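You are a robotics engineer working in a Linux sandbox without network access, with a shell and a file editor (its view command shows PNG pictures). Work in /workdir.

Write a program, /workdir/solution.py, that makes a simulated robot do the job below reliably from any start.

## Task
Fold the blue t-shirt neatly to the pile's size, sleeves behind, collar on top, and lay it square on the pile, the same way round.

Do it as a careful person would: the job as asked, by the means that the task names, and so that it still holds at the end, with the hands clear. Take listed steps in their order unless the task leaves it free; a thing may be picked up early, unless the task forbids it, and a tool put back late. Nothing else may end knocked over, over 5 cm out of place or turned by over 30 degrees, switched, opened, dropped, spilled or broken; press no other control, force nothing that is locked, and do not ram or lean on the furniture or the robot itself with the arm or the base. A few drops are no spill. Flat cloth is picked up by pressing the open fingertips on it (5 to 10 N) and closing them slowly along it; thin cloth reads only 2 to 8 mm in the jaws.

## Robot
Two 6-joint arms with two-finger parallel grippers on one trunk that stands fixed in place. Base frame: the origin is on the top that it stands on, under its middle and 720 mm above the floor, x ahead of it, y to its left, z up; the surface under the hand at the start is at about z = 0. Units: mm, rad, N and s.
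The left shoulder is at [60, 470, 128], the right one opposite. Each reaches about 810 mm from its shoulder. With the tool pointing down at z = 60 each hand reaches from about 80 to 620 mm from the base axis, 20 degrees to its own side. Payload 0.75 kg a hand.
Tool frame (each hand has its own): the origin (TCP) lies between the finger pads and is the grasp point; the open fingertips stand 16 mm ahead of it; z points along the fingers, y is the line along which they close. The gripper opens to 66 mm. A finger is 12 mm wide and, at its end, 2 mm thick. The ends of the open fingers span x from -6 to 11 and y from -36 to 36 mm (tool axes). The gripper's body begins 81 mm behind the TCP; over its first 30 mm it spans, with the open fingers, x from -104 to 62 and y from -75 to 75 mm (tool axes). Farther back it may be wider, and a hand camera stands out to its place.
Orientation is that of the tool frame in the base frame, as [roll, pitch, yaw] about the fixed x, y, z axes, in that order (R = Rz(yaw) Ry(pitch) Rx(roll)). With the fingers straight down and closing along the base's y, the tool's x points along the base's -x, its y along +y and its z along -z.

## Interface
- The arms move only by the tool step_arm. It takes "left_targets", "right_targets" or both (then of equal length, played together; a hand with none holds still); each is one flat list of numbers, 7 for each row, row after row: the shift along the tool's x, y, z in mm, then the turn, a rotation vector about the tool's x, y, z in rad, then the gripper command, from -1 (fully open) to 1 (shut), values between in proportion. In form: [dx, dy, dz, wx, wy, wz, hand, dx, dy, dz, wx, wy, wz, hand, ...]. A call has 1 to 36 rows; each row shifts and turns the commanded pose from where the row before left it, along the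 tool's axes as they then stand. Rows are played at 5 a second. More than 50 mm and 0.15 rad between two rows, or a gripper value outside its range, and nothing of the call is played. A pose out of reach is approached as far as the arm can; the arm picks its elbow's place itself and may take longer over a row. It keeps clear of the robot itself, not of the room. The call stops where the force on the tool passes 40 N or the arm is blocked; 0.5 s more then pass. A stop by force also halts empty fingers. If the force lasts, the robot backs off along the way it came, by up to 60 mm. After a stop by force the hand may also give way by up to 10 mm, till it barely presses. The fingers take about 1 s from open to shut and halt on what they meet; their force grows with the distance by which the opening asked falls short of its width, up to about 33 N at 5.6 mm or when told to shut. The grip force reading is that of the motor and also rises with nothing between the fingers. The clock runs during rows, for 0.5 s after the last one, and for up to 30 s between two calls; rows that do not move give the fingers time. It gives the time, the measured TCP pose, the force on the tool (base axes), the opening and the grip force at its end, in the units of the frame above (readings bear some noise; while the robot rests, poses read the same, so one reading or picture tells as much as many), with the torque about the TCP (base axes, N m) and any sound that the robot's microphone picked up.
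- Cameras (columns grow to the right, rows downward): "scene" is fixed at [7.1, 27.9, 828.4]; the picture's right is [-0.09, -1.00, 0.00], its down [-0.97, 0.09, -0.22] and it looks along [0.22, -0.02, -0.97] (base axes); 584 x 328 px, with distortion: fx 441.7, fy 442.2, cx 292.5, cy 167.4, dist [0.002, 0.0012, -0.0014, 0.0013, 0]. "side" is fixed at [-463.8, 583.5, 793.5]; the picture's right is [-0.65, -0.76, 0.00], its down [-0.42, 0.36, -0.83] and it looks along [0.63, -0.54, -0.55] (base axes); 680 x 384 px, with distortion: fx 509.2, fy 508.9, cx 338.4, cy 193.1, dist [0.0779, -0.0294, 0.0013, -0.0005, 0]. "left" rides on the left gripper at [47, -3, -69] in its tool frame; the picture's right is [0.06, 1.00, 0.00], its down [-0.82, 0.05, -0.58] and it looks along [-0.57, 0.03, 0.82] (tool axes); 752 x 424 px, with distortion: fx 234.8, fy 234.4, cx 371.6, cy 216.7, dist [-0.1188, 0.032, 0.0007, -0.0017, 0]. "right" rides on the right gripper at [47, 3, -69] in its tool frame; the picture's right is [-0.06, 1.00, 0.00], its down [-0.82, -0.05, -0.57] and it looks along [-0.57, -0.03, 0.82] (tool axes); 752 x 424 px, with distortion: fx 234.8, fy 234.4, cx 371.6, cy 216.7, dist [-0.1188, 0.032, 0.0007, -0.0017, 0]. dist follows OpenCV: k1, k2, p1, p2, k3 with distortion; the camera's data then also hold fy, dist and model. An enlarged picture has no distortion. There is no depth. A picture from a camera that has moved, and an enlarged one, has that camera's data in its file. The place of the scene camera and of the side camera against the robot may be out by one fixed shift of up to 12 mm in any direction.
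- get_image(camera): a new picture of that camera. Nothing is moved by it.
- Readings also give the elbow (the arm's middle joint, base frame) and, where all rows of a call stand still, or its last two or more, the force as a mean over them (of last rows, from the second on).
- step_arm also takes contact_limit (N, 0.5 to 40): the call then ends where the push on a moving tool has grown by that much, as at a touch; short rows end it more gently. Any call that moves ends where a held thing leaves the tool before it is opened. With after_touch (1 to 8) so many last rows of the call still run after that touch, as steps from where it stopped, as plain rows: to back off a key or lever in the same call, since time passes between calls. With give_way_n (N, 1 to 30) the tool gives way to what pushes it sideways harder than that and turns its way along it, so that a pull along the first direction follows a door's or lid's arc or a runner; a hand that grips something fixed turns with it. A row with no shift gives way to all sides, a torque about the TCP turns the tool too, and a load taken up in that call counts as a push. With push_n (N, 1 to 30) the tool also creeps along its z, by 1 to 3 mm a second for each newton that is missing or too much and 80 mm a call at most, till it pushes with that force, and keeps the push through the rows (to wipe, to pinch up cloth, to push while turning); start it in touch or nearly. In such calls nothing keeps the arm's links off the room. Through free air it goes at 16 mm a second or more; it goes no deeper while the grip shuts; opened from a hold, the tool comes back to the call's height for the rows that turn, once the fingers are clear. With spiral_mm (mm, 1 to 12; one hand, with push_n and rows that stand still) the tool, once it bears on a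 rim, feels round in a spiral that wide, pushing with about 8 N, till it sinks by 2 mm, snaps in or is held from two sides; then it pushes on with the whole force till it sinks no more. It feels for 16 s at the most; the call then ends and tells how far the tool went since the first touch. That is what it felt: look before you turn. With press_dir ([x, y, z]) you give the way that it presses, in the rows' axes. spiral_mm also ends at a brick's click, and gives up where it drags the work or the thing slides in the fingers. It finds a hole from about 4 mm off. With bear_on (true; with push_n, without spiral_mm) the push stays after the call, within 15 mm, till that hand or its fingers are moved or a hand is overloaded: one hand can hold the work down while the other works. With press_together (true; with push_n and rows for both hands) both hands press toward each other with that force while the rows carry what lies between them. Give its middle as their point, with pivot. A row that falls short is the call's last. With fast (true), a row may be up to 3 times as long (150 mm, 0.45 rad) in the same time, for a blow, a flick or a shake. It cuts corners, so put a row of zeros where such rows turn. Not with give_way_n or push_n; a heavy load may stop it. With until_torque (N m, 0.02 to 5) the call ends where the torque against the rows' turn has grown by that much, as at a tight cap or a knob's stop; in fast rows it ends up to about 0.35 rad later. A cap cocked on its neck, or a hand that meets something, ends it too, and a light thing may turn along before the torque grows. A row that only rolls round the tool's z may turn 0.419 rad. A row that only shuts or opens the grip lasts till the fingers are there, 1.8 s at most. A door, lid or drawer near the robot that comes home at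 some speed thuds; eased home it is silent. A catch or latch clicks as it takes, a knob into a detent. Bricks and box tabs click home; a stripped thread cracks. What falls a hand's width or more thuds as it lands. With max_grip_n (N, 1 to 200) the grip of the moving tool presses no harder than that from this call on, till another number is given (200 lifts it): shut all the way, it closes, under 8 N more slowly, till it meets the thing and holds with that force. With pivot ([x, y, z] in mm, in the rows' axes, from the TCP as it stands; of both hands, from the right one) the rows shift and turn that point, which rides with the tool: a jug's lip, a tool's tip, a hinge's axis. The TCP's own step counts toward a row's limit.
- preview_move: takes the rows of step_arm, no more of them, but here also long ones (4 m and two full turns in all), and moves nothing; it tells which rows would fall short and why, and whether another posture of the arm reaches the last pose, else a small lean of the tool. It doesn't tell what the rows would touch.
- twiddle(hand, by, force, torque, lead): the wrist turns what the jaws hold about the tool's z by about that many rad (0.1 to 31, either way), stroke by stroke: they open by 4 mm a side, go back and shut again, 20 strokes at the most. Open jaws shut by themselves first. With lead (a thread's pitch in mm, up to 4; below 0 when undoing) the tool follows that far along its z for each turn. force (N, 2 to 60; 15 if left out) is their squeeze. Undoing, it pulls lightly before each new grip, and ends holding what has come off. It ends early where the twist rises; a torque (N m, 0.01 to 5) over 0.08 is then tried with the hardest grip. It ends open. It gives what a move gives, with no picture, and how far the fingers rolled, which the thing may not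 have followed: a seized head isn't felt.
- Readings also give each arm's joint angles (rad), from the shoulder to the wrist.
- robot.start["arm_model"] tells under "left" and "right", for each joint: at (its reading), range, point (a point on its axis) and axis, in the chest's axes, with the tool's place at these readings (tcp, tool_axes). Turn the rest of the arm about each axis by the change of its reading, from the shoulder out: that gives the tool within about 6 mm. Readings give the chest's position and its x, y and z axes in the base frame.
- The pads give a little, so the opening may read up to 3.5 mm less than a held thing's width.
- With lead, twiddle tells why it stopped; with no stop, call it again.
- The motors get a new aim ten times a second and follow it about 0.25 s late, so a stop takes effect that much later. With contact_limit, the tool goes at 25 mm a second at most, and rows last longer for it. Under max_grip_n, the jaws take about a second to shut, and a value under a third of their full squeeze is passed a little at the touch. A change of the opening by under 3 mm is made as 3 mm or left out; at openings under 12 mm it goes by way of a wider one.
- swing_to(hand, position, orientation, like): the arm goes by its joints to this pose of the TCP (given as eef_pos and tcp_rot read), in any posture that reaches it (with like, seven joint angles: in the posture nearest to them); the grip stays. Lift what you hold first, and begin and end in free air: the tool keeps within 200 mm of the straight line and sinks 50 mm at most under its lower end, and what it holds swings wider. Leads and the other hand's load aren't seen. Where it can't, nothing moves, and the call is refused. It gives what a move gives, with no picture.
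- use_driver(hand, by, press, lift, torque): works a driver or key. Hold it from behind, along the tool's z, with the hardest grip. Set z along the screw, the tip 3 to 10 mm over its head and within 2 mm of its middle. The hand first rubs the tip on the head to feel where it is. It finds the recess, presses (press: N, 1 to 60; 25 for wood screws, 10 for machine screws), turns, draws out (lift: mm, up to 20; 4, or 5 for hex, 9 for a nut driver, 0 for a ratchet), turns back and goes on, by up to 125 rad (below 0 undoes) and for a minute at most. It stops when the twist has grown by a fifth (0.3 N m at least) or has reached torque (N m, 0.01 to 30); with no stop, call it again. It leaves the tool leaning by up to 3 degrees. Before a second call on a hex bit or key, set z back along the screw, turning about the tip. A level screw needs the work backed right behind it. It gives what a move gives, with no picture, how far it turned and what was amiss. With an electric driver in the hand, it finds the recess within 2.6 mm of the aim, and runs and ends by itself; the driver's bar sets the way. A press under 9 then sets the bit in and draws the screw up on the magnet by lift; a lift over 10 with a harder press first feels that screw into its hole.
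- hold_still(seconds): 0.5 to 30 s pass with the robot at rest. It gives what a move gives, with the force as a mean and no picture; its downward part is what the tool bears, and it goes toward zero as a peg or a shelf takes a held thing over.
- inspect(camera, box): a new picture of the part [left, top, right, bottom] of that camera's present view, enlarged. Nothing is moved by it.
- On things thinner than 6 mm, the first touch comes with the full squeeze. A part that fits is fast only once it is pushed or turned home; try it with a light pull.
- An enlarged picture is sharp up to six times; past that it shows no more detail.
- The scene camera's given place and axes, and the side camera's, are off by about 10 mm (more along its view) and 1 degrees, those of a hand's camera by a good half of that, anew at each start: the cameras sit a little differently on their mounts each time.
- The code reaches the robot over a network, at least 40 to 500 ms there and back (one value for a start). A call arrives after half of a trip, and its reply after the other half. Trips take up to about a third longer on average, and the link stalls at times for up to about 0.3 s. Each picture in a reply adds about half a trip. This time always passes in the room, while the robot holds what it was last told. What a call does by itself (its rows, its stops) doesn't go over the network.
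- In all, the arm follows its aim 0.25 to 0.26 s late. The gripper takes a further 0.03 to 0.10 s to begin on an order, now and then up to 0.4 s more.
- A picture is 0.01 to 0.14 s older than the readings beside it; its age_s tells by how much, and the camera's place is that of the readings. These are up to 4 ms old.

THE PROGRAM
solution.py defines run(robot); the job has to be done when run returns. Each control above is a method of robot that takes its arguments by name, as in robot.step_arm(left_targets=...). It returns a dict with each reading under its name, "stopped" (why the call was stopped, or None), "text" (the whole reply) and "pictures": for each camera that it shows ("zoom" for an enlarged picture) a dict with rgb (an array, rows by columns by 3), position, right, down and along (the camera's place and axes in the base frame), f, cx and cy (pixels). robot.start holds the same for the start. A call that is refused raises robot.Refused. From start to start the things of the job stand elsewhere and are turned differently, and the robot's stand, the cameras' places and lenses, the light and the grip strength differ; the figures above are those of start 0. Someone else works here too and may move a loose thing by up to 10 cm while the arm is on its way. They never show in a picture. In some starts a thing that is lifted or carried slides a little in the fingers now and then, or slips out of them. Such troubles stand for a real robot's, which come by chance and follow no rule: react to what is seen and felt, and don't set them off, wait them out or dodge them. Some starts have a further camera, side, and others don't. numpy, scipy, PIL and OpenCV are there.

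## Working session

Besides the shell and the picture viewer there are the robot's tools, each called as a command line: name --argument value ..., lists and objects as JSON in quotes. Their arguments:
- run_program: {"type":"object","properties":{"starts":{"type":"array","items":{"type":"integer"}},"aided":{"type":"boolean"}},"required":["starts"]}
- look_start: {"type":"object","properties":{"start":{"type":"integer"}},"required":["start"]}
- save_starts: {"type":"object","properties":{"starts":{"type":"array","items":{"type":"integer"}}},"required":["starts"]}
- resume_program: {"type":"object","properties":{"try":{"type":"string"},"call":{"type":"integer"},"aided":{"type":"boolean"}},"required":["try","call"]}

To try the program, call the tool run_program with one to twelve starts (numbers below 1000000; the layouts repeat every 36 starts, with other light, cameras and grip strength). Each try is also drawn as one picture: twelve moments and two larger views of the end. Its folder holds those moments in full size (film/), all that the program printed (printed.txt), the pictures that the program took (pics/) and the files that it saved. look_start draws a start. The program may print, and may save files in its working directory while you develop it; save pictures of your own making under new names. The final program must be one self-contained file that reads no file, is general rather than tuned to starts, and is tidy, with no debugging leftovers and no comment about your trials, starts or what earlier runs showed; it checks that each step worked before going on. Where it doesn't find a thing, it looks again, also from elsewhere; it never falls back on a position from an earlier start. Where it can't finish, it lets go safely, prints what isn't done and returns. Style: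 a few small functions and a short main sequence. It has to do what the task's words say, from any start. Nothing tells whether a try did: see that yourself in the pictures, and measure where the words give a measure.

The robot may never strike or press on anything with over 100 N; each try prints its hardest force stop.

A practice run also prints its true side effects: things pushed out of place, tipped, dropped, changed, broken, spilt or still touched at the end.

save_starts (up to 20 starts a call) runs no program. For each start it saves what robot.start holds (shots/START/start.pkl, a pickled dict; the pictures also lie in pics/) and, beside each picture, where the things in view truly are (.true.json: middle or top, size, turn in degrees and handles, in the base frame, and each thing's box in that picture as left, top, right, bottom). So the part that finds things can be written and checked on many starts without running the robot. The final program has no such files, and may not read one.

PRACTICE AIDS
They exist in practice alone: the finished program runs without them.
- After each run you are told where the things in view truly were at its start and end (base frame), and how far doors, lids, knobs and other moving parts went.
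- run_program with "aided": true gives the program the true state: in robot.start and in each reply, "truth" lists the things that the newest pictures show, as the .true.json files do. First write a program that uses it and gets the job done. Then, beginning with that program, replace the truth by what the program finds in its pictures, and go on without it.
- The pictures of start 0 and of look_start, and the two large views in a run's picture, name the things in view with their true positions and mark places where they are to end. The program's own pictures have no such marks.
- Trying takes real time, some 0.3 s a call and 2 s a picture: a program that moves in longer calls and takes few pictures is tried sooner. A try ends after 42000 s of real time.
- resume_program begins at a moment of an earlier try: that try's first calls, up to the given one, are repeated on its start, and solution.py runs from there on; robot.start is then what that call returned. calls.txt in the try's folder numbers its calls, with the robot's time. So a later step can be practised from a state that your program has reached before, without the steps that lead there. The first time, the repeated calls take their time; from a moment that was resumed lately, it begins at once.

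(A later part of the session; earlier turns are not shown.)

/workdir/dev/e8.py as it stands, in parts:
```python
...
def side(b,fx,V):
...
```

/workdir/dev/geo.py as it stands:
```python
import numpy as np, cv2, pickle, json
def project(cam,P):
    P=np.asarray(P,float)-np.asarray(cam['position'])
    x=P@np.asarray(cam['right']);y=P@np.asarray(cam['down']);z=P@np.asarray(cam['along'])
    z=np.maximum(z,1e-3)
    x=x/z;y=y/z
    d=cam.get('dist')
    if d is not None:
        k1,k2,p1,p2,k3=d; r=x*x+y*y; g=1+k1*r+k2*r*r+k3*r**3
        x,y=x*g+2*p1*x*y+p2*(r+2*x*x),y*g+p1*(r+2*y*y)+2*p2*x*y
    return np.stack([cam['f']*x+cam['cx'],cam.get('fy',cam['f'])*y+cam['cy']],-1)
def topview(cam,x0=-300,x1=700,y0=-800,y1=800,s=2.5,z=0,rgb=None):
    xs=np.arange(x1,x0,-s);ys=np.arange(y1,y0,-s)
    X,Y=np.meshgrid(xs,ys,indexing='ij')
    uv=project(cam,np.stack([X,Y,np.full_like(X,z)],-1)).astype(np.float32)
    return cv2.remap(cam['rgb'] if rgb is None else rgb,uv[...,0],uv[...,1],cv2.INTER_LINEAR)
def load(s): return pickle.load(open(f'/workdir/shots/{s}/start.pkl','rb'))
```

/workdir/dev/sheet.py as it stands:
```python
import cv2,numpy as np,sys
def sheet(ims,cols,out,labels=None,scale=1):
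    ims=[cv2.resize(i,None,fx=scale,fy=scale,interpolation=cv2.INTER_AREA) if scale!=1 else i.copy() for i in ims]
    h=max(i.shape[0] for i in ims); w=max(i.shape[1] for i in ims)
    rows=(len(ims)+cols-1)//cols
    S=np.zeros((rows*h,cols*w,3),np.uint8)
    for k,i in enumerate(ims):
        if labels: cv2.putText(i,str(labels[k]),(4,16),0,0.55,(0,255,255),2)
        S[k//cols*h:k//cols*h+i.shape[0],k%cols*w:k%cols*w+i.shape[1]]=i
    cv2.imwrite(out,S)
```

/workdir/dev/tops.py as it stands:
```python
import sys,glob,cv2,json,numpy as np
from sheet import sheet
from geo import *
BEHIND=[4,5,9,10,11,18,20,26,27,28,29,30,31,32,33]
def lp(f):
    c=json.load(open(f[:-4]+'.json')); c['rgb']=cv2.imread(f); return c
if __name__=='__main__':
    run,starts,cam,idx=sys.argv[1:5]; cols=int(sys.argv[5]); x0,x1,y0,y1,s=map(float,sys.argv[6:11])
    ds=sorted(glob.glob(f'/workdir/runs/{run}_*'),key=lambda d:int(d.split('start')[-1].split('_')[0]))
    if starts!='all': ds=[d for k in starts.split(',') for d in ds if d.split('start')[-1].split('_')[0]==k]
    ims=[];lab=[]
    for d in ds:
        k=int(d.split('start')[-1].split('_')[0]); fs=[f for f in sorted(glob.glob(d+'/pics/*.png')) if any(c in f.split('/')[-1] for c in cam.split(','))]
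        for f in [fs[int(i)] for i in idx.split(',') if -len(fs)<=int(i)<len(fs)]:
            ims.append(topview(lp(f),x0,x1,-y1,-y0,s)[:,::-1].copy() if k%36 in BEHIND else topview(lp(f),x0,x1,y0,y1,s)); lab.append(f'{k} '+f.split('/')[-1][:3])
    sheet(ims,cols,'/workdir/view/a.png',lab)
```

View /workdir/view/b.png

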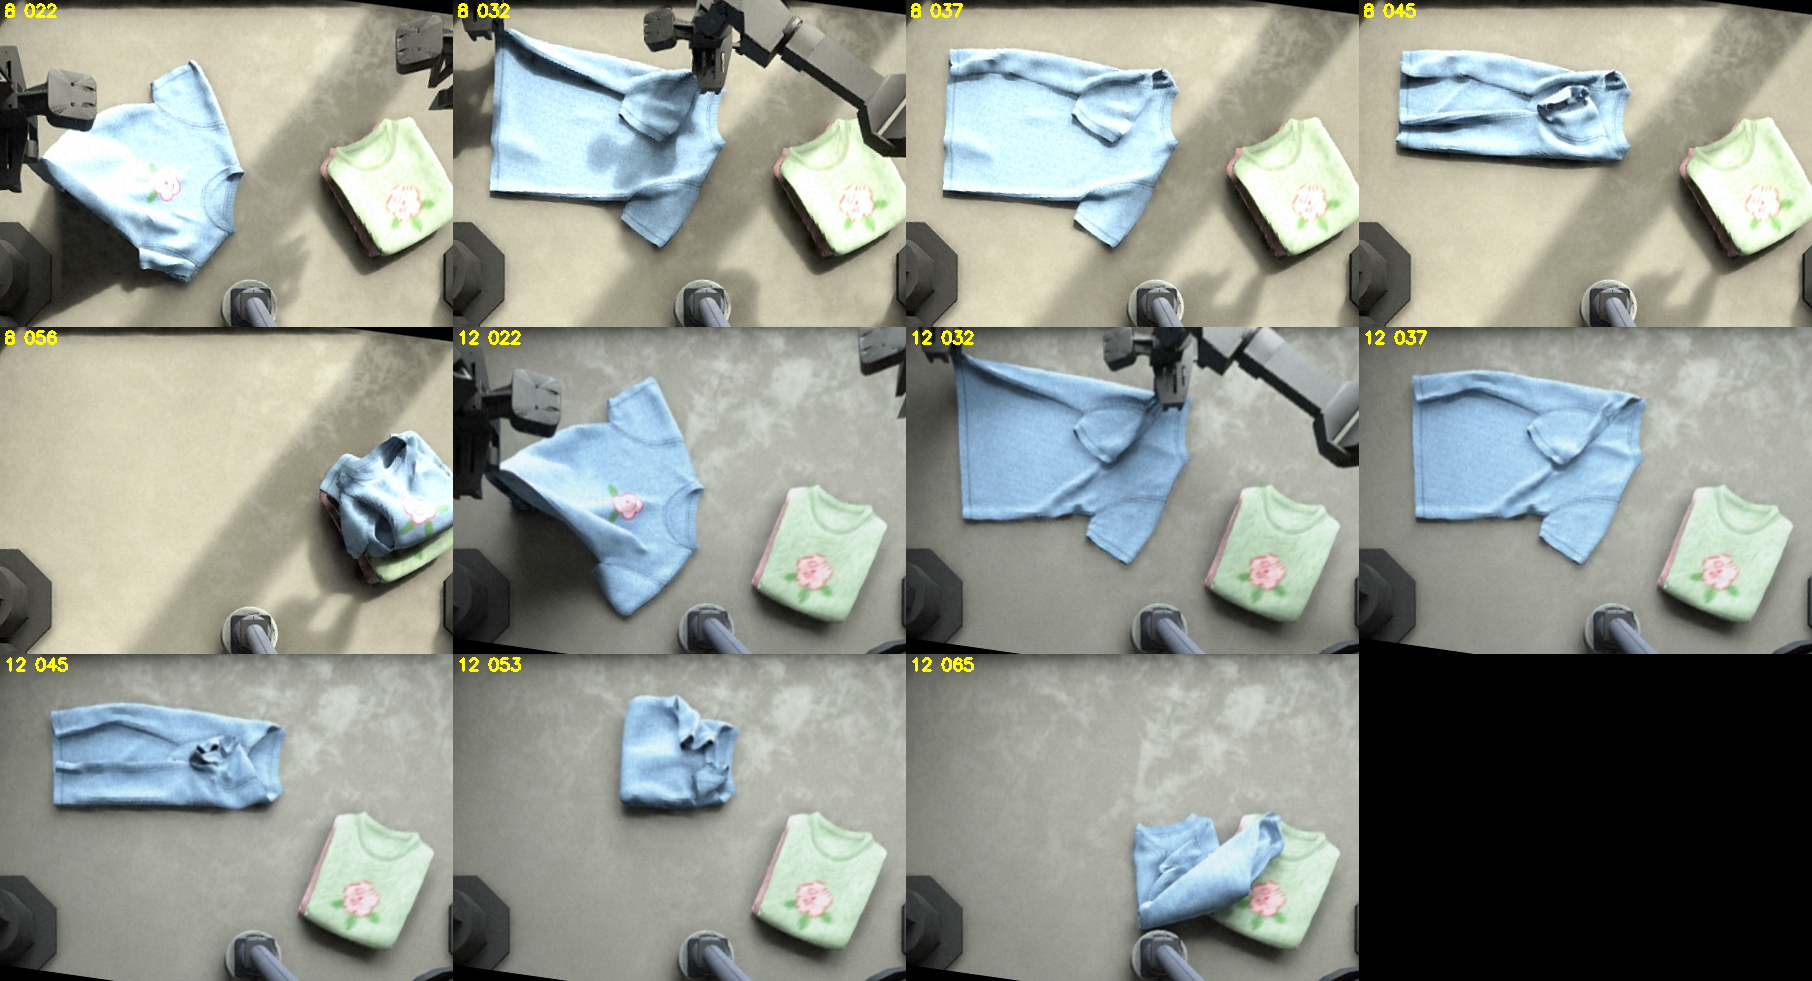

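View /workdir/view/a.png

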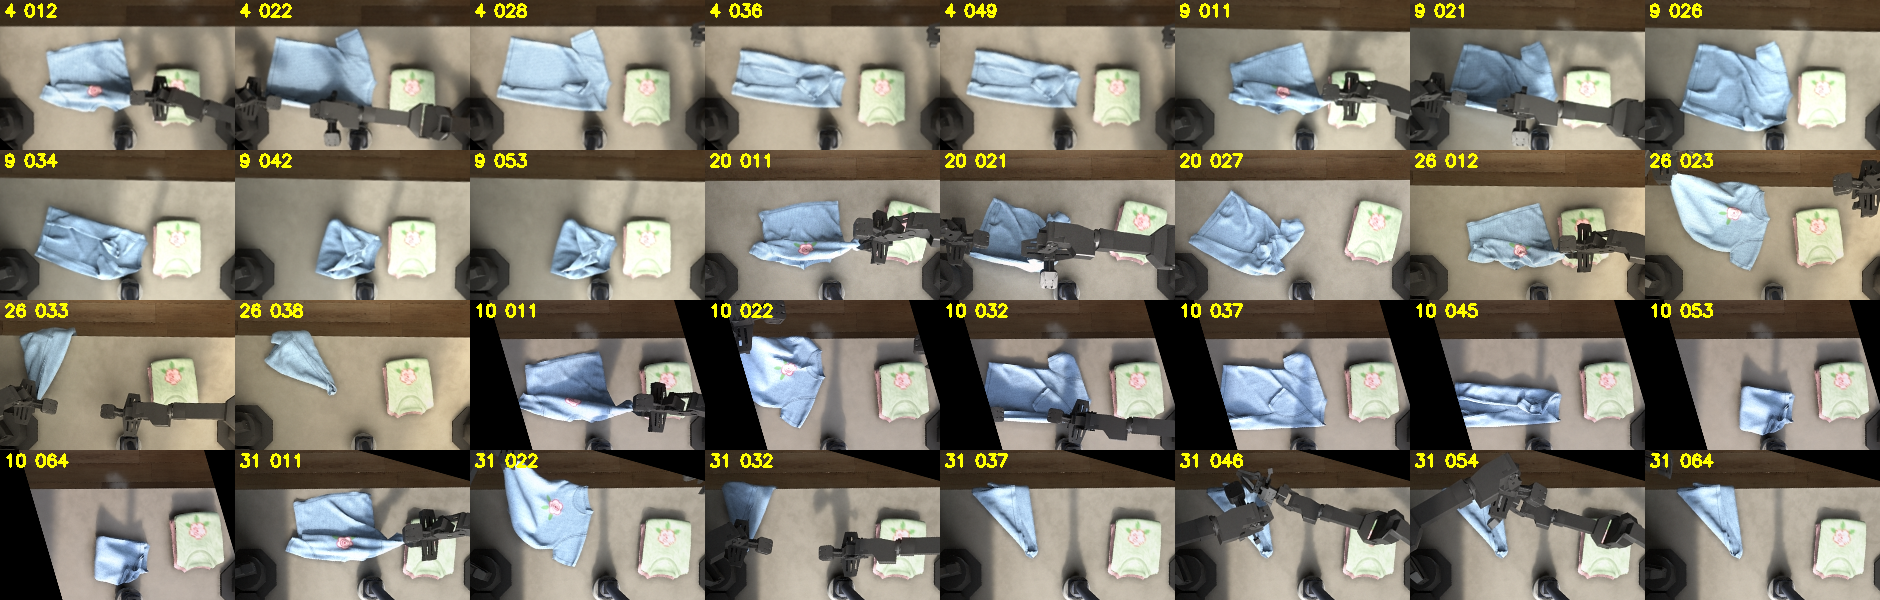

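```bash
cd /workdir/dev; for k in 26 4; do echo == $k; grep -B3 -A3 SHORT ../runs/010_start$k/log.txt | cut -c1-200; done; echo == 12; tail -32 ../runs/010_start12/log.txt | cut -c1-170; ls ../runs/010_start8/film ../runs/010_start8/pics | grep -v json | tr '\n' ' '
```

```text
== 26
lay3 wall 134 clock 73.2 
    N cmd [112. 367.  49.] off [26.7 -4.  23. ] rot [ 0.1 -0.4 -0. ] tilt 0 F [4.4, 2.7, 2.6] w 2.9 gf 26
    F cmd [103. -11.  18.] off [ 9.  -2.1 15.1] rot [ 0.1 -0.7  1.6] tilt 1 F [-0.3, -0.5, 4.6] w 0.0 gf 20
    SHORT 
    TRUTH [[419.0, 300.0, 38.0], [151.0, 380.0, 59.0], [464.0, 348.0, -18.0], [329.0, 325.0, 5.0]] neck [486. 241. -92.] open 0.3 top 71.0 {}
    refit turn 93.5 shift uv [-80.2 207.6] resid [[-208.0, -9.0], [70.0, -65.0], [138.0, 73.0]]
fold1 wall 127 clock 77.8 
== 4
over wall 7 clock 86.4 
    N cmd [242. -44.  14.] off [ 2.1  4.  48. ] rot [ 0.1 -1.2  0.2] tilt 27 F [-10.5, -20.8, -0.4] w 43.9 gf 0
    F cmd [104. -17.  14.] off [ 3.  -1.7 71.2] rot [-0.6 -0.5 -0. ] tilt 32 F [-1.3, -1.8, 4.9] w 43.5 gf 0
    SHORT 
close wall 7 clock 88.0 
    N cmd [244. -40.  62.] off [-0.3 -1.   0.1] rot [-0.2  0.2  0.1] tilt 27 F [-7.7, -13.4, 0.1] w 0.0 gf 18
    F cmd [107. -19.  85.] off [ 0.4 -0.1 -1.4] rot [ 0.  -0.4 -0.2] tilt 32 F [0.9, 4.5, 1.9] w 0.0 gf 21
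== 12
hem wall 101 clock 101.3 
    N cmd [378. -11.  44.] off [ 0.4 -1.6  3.6] rot [ 0.3 -0.1 -0.2] tilt 14 F [3.2, -3.9, 4.0] w 3.9 gf 24
open wall 70 clock 104.5 
    N cmd [378. -11. 130.] off [ -0.7  -1.4 -18.1] rot [ 1.9  0.7 -0. ] tilt 14 F [0.6, -1.3, -6.0] w 29.9 gf 0
park wall 7 clock 108.4 
    N cmd [330. 540. 280.] off [-0.9  0.7 -5.6] rot [-0.5 -0.1  0.2] tilt 1 F [-8.1, -1.3, -7.1] w 65.8 gf 0
    TRUTH [[339.0, -43.0, 8.0], [378.0, 25.0, 57.0], [304.0, 89.0, 9.0], [388.0, 34.0, 23.0]] neck [370. -51.   2.] open 0.25 top 66.0 {}
over wall 29 clock 115.7 
    N cmd [307. -25.  14.] off [ 2.1 -3.1 16.9] rot [-0.4 -1.2 -1.2] tilt 33 F [-1.1, -3.0, 15.8] w 66.0 gf 0
    F cmd [447. -28.  14.] off [ 1.2 -0.7 14.6] rot [ 0.7 -0.4 -0.7] tilt 20 F [-18.1, -15.8, 9.6] w 65.8 gf 1
close wall 110 clock 119.0 
    N cmd [307. -25.  14.] off [ 6.4 -1.2 13.1] rot [-0.7 -1.5 -0.5] tilt 33 F [0.2, 2.1, 10.4] w 1.8 gf 32
    F cmd [447. -28.  14.] off [ 6.4 -7.3  7.1] rot [ 0.2 -0.3 -1. ] tilt 20 F [13.9, 8.4, 9.4] w 0.0 gf 25
lift wall 115 clock 126.9 
    N cmd [ 41. -91. 280.] off [-0.   4.  -6.4] rot [ 1.1 -0.9  0.2] tilt 44 F [-1.3, 14.4, -5.7] w 1.8 gf 33
    F cmd [ -11. -221.  280.] off [-1.6 -2.6  0.8] rot [ 1.  -1.   0.2] tilt 10 F [0.6, -2.1, -0.8] w 0.0 gf 26
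lift wall 12 clock 128.0 
    N cmd [ 41. -91. 277.] off [-0.   2.9 -1.9] rot [ 0.6 -0.9 -0. ] tilt 45 F [-0.1, 1.4, 2.3] w 1.8 gf 32
    F cmd [ -11. -221.  277.] off [-1.8 -2.7  1.7] rot [ 0.9 -1.1  0.2] tilt 10 F [-0.9, 2.0, 6.1] w 0.0 gf 26
    TRUTH [[30.0, -129.0, 245.0], [177.0, -109.0, 43.0], [143.0, -108.0, 39.0], [160.0, -31.0, 28.0]] neck [255. -19.   2.] open 0.24 top 274.0 {}
lay wall 42 clock 131.7 
    N cmd [ 243. -173.   76.] off [-0.3  1.8 -4.5] rot [ 0.9 -0.4 -0. ] tilt 45 F [-9.6, 20.0, 1.0] w 1.8 gf 33
    F cmd [ 191. -302.   76.] off [2.2 0.6 3.2] rot [ 0.7 -0.7  0. ] tilt 10 F [0.5, 2.1, 5.2] w 0.0 gf 25
open wall 33 clock 134.6 
    N cmd [ 243. -173.  130.] off [ -1.8   3.8 -23.7] rot [ 2.3  0.6 -0.3] tilt 44 F [1.1, -3.1, -7.0] w 45.2 gf 0
    F cmd [ 191. -302.  130.] off [-1.  -2.6 -5.2] rot [0.3 0.2 0.4] tilt 9 F [0.7, 1.5, -7.5] w 45.5 gf 0
park wall 2 clock 138.9 
    N cmd [330. 540. 280.] off [ 2.2 -3.1 -4.8] rot [-0.9  0.2 -0.1] tilt 1 F [-7.8, -1.5, -6.7] w 66.0 gf 0
    F cmd [ 330. -376.  280.] off [-2.7 -2.  -3.1] rot [ 1.  -0.1  0.2] tilt 1 F [-7.7, -1.3, -8.2] w 66.0 gf 0
    TRUTH [[211.0, -215.0, 47.0], [186.0, -100.0, 11.0], [148.0, -102.0, 30.0], [161.0, -29.0, 25.0]] neck [255. -19.   2.] open 0.28 top 89.0 {}
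WARN {('lift1', 'baseN'): -42, ('lay1', 'baseN'): -13, ('over', 'poleN'): -5, ('close', 'poleN'): -5, ('lay2', 'poleF'): -22, ('open', 'poleF'): -22, ('aside', 'poleF'): 
total wall 2448 began 22:33:46
../runs/010_start8/film: 00_0s.png 01_14s.png 02_22s.png 03_35s.png 04_46s.png 05_52s.png 06_63s.png 07_71s.png 08_84s.png 09_95s.png 10_113s.png 11_118s.png  ../runs/010_start8/pics: 000_left.png 000_right.png 000_scene.png 000_side.png 011_scene.png 022_scene.png 029_side.png 032_scene.png 037_scene.png 045_scene.png 051_side.png 056_scene.png 057_side.png 
```

View /workdir/runs/010_start8/film.png

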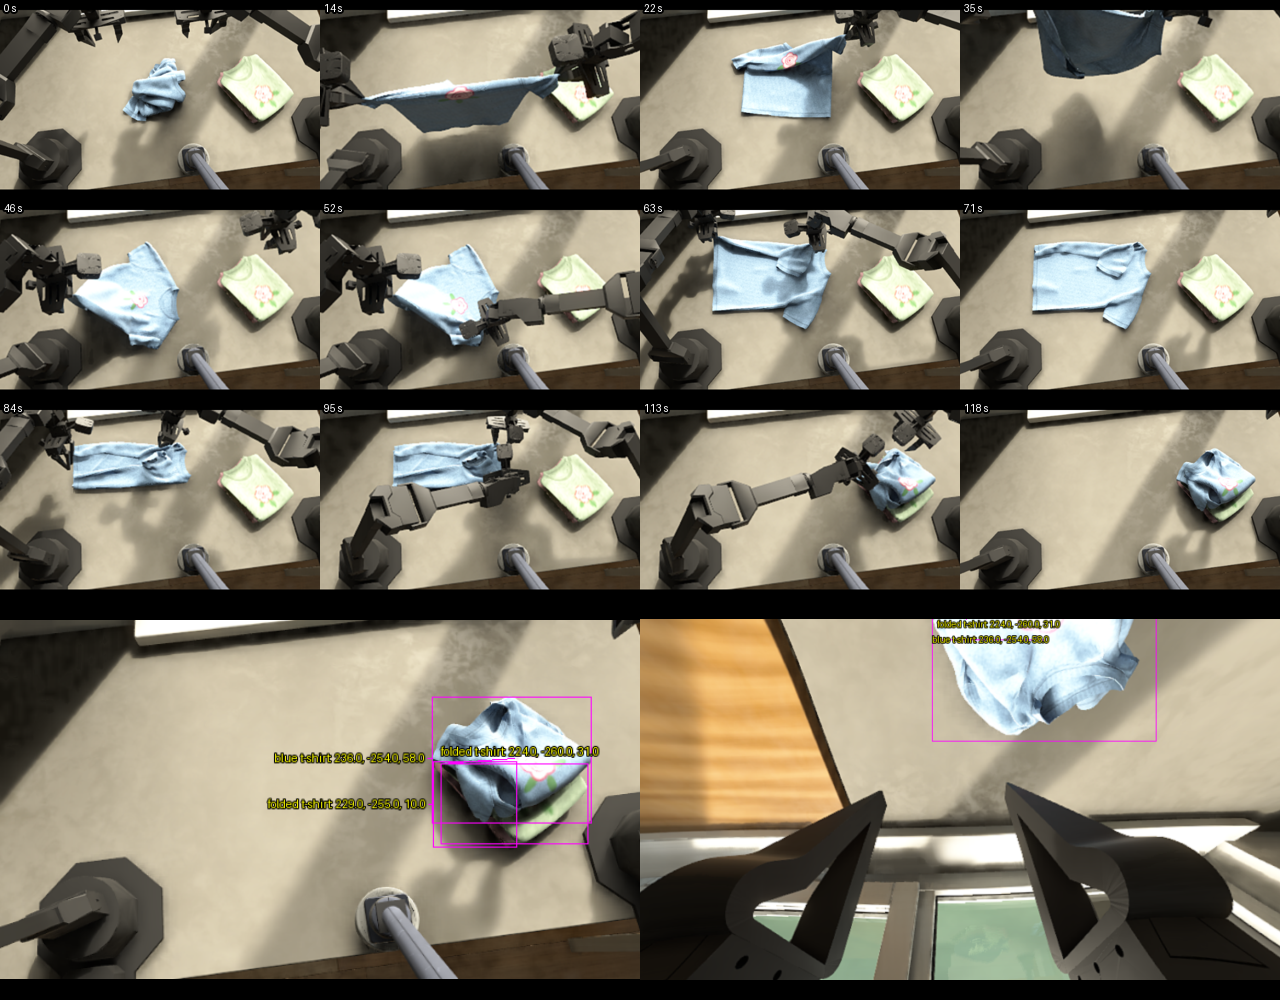

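```bash
cd /workdir/dev; which gcc g++ cc clang rustc tcc; python3 -c "import numba" 2>&1 | tail -1; python3 - <<'E'
import cv2,glob
from sheet import sheet
ims=[];lab=[]
def add(f,box,s):
    im=cv2.imread(f); im=im[box[1]:box[3],box[0]:box[2]]; ims.append(cv2.resize(im,(460,400),interpolation=cv2.INTER_CUBIC)); lab.append(f.split('start')[-1].replace('/pics','').replace('.png',''))
for k in (8,12,14,3):
    fs=sorted(glob.glob(f'../runs/010_start{k}/pics/*side.png'))
    for f in fs[1:]: add(f,(200,60,500,320),1)
sheet(ims,4,'../view/a.png',lab)
E
tail -28 ../runs/010_start8/log.txt | cut -c1-170 | head -22
```

```text
ModuleNotFoundError: No module named 'numba'
    N cmd [349. 362. 130.] off [-1.1  1.  -6.8] rot [-0.1  1.2 -0.4] tilt 30 F [-0.7, 0.4, -6.6] w 30.0 gf 0
    F cmd [397.  49. 130.] off [  1.   -2.1 -15.1] rot [-1.3  1.1 -0. ] tilt 25 F [2.9, 2.1, -5.1] w 30.2 gf 0
park wall 16 clock 88.5 
    N cmd [330. 540. 280.] off [ 1.1  0.1 -7.6] rot [-1.2  1.1 -0.6] tilt 2 F [-0.4, 0.1, -7.0] w 65.9 gf 0
    F cmd [ 330. -376.  280.] off [ 1.5 -0.7 -2.1] rot [0.6 0.3 0.4] tilt 1 F [10.3, 3.5, 4.8] w 65.9 gf 0
    TRUTH [[346.0, 381.0, 13.0], [432.0, 377.0, 28.0], [312.0, 64.0, 11.0], [393.0, 53.0, 27.0]] neck [351. -31.   2.] open 0.51 top 50.0 {}
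over wall 15 clock 95.5 
    N cmd [291. -19.  14.] off [ 1.4 -3.8 12.4] rot [-0.7 -1.  -0.6] tilt 33 F [-0.4, -3.1, 11.4] w 44.1 gf 1
    F cmd [431. -31.  14.] off [-0.5 -1.2 11.3] rot [ 0.6 -0.3 -0.6] tilt 23 F [13.1, 10.0, 13.0] w 43.3 gf 1
close wall 60 clock 97.7 
    N cmd [291. -19.  14.] off [ 5.5 -2.4 11.5] rot [-0.8 -1.1 -0.2] tilt 33 F [1.4, -2.5, 10.0] w 2.3 gf 33
    F cmd [431. -31.  14.] off [-0.2 -0.2  9. ] rot [ 0.8 -0.6  0. ] tilt 23 F [-14.9, -12.7, 2.9] w 2.9 gf 24
lift wall 146 clock 105.6 
    N cmd [ 263. -157.  467.] off [-2.6 -0.1 -0.4] rot [ 0.1 -0.3 -0.1] tilt 80 F [-1.5, 3.0, -0.4] w 2.3 gf 33
    F cmd [ 333. -278.  467.] off [ 1.7 -0.8 -0.1] rot [0.6 0.1 0.1] tilt 23 F [9.7, 7.5, 13.6] w 2.7 gf 24
    TRUTH [[287.0, -109.0, 81.0], [377.0, -242.0, 47.0], [308.0, -179.0, 333.0], [329.0, -165.0, 362.0]] neck [ 292. -213.  462.] open 0.11 top 485.0 {}
lay wall 118 clock 110.9 
    N cmd [ 269. -153.   74.] off [-7.  -2.8 -4.1] rot [ 0.6 -0.3 -0.6] tilt 45 F [1.7, -12.4, 1.8] w 2.3 gf 33
    F cmd [ 339. -275.   74.] off [-5.5 -2.2  2.3] rot [ 0.3  0.3 -0.1] tilt 9 F [-8.2, -5.4, 2.9] w 2.7 gf 24
open wall 68 clock 113.3 
    N cmd [ 269. -153.  130.] off [ -1.5   1.5 -24. ] rot [ 2.3  0.1 -0.2] tilt 44 F [0.9, -1.7, -7.3] w 44.5 gf 0
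    F cmd [ 339. -275.  130.] off [-3.1 -2.1 -5. ] rot [-0.   0.8  0.3] tilt 9 F [1.4, 1.3, -6.6] w 45.4 gf 0which: no gcc in (/usr/local/sbin:/usr/local/bin:/usr/sbin:/usr/bin:/sbin:/bin)
which: no g++ in (/usr/local/sbin:/usr/local/bin:/usr/sbin:/usr/bin:/sbin:/bin)
which: no cc in (/usr/local/sbin:/usr/local/bin:/usr/sbin:/usr/bin:/sbin:/bin)
which: no clang in (/usr/local/sbin:/usr/local/bin:/usr/sbin:/usr/bin:/sbin:/bin)
which: no rustc in (/usr/local/sbin:/usr/local/bin:/usr/sbin:/usr/bin:/sbin:/bin)
which: no tcc in (/usr/local/sbin:/usr/local/bin:/usr/sbin:/usr/bin:/sbin:/bin)
```

View /workdir/view/a.png

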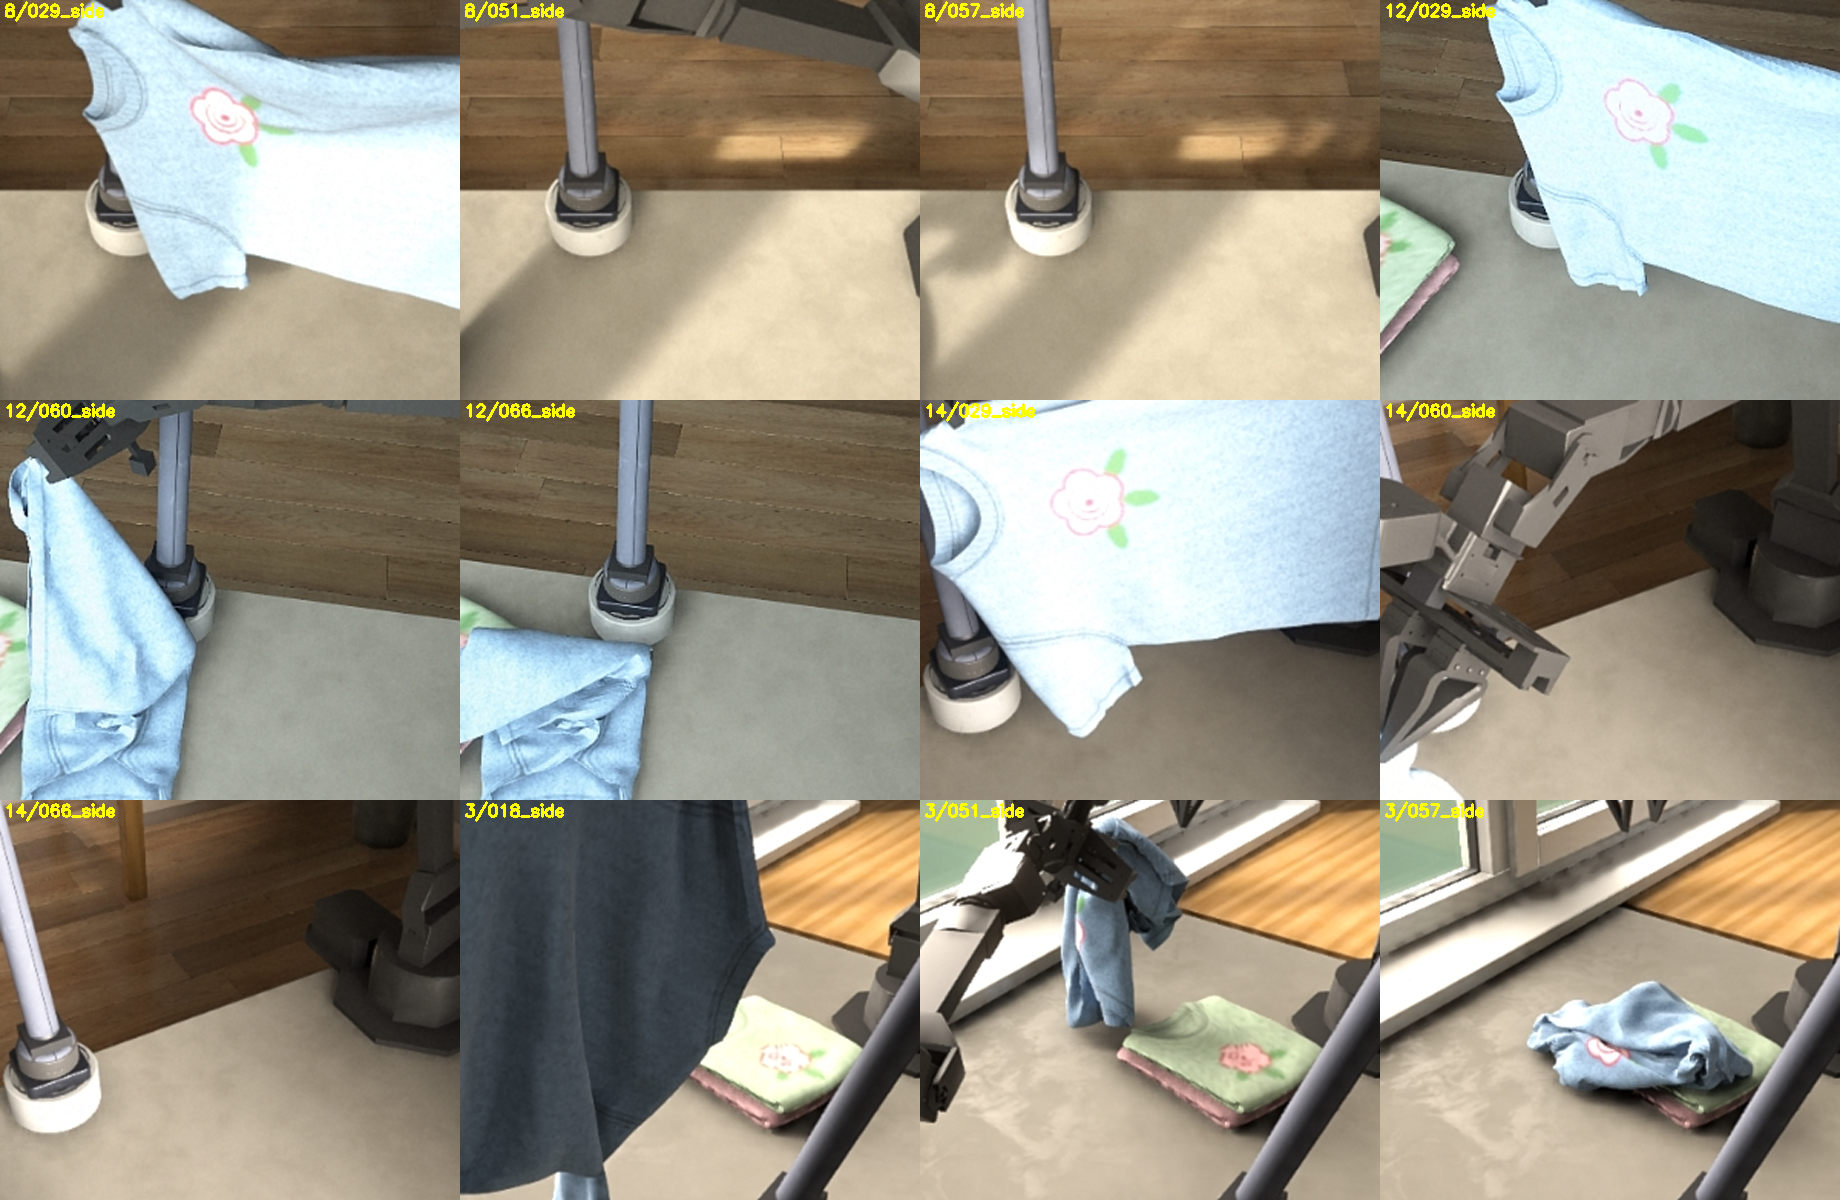

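```bash
cd /workdir/dev; for k in 26 31 10 8; do echo == $k; grep -A9 "^aside" ../runs/010_start$k/log.txt | cut -c1-150 | grep -v wall; done; python3 tops.py 010 26,31,10,14 scene 1,2 4 -60 560 -330 520 1.9; cp ../view/a.png ../view/b.png
```

```text
== 26
    F cmd [ 300. -250.  200.] off [ 0.5  1.8 -0.4] rot [0.2 0.  0.6] tilt 0 F [6.5, -6.9, 2.9] w 30.1 gf 0
    TRUTH [[331.0, 348.0, 2.0], [354.0, 329.0, 256.0], [458.0, 229.0, -66.0], [111.0, 89.0, 11.0]] neck [367.  34.   2.] open 0.57 top 267.0 {}
    shoulder off plan [47.8 88.3]
    F cmd [415. 115.  14.] off [ 2.3 -0.5  4.8] rot [ 0.1 -0.4 -0.1] tilt 28 F [-14.3, 22.4, 1.2] w 44.2 gf 0
    F cmd [415. 115.  14.] off [ 2.3 -0.5  4.4] rot [-0.  -0.2 -0.1] tilt 28 F [-2.3, 4.4, 3.6] w 0.0 gf 20
    N cmd [270. 332. 435.] off [ 0.  -0.8 -3.5] rot [ 0.4  0.5 -0.2] tilt 15 F [0.8, 1.1, -4.4] w 2.9 gf 26
== 31
    F cmd [ 300. -250.  200.] off [ 0.4  0.  -1.1] rot [0.3 0.3 0.2] tilt 0 F [7.9, -8.2, 3.5] w 29.9 gf 0
    TRUTH [[323.0, 353.0, 2.0], [353.0, 332.0, 270.0], [408.0, 272.0, -74.0], [99.0, 116.0, 12.0]] neck [356.  63.   2.] open 0.52 top 279.0 {}
    shoulder off plan [ 20.3 124.9]
    F cmd [387. 152.  14.] off [ 2.5 -0.  13.2] rot [ 1.  -0.4 -0.1] tilt 35 F [-10.2, 18.0, 7.1] w 43.9 gf 0
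    F cmd [387. 152.  14.] off [-2.   2.7  9.3] rot [ 0.8 -0.4  0.2] tilt 35 F [4.2, -7.6, 6.3] w 0.0 gf 26
    N cmd [270. 332. 435.] off [ 1.  -0.6 -4.8] rot [ 0.5  0.6 -0.4] tilt 15 F [0.9, 1.0, -5.7] w 2.4 gf 33
== 10
    F cmd [ 300. -250.  200.] off [ 0.6  0.9 -0.9] rot [-0.   0.3  0.6] tilt 0 F [8.7, -7.8, 3.6] w 29.7 gf 0
    TRUTH [[331.0, 353.0, 2.0], [350.0, 327.0, 257.0], [456.0, 226.0, -51.0], [97.0, 127.0, 14.0]] neck [342.  41.   2.] open 0.56 top 276.0 {}
    shoulder off plan [31.8 89.2]
    F cmd [399. 116.  14.] off [ 0.9 -1.9  6.5] rot [-0.  -0.1 -0.2] tilt 26 F [-7.3, 11.8, 4.3] w 43.6 gf 0
    F cmd [399. 116.  14.] off [-0.9  0.5  6.2] rot [ 0.4 -0.3 -0.1] tilt 26 F [1.4, -3.0, 4.5] w 3.4 gf 24
    N cmd [270. 332. 435.] off [ 3.7 -3.9 -4.7] rot [ 0.1  0.8 -0.7] tilt 15 F [-0.4, 3.5, -6.5] w 3.1 gf 28
== 8
    F cmd [ 300. -250.  200.] off [ 0.3  1.3 -1.8] rot [ 0.3 -0.1 -0.4] tilt 0 F [9.0, 7.1, 2.5] w 30.0 gf 0
    TRUTH [[221.0, 334.0, 2.0], [181.0, 325.0, 252.0], [66.0, 101.0, 19.0], [452.0, 92.0, 11.0]] neck [201.  24.   2.] open 0.61 top 264.0 {}
    shoulder off plan [-58.   35.7]
    F cmd [115.  63.  14.] off [1.6 2.3 6.7] rot [ 0.2 -0.9  0.2] tilt 11 F [0.7, 1.8, 9.9] w 44.1 gf 0
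    F cmd [115.  63.  14.] off [6.7 3.3 7.3] rot [ 0.9 -0.9 -0.4] tilt 12 F [0.5, -3.7, 5.3] w 2.7 gf 27
    N cmd [270. 332. 435.] off [-1.6  2.6 -2.6] rot [0.2 0.1 0.3] tilt 15 F [-6.5, 2.0, -12.5] w 2.9 gf 28
```

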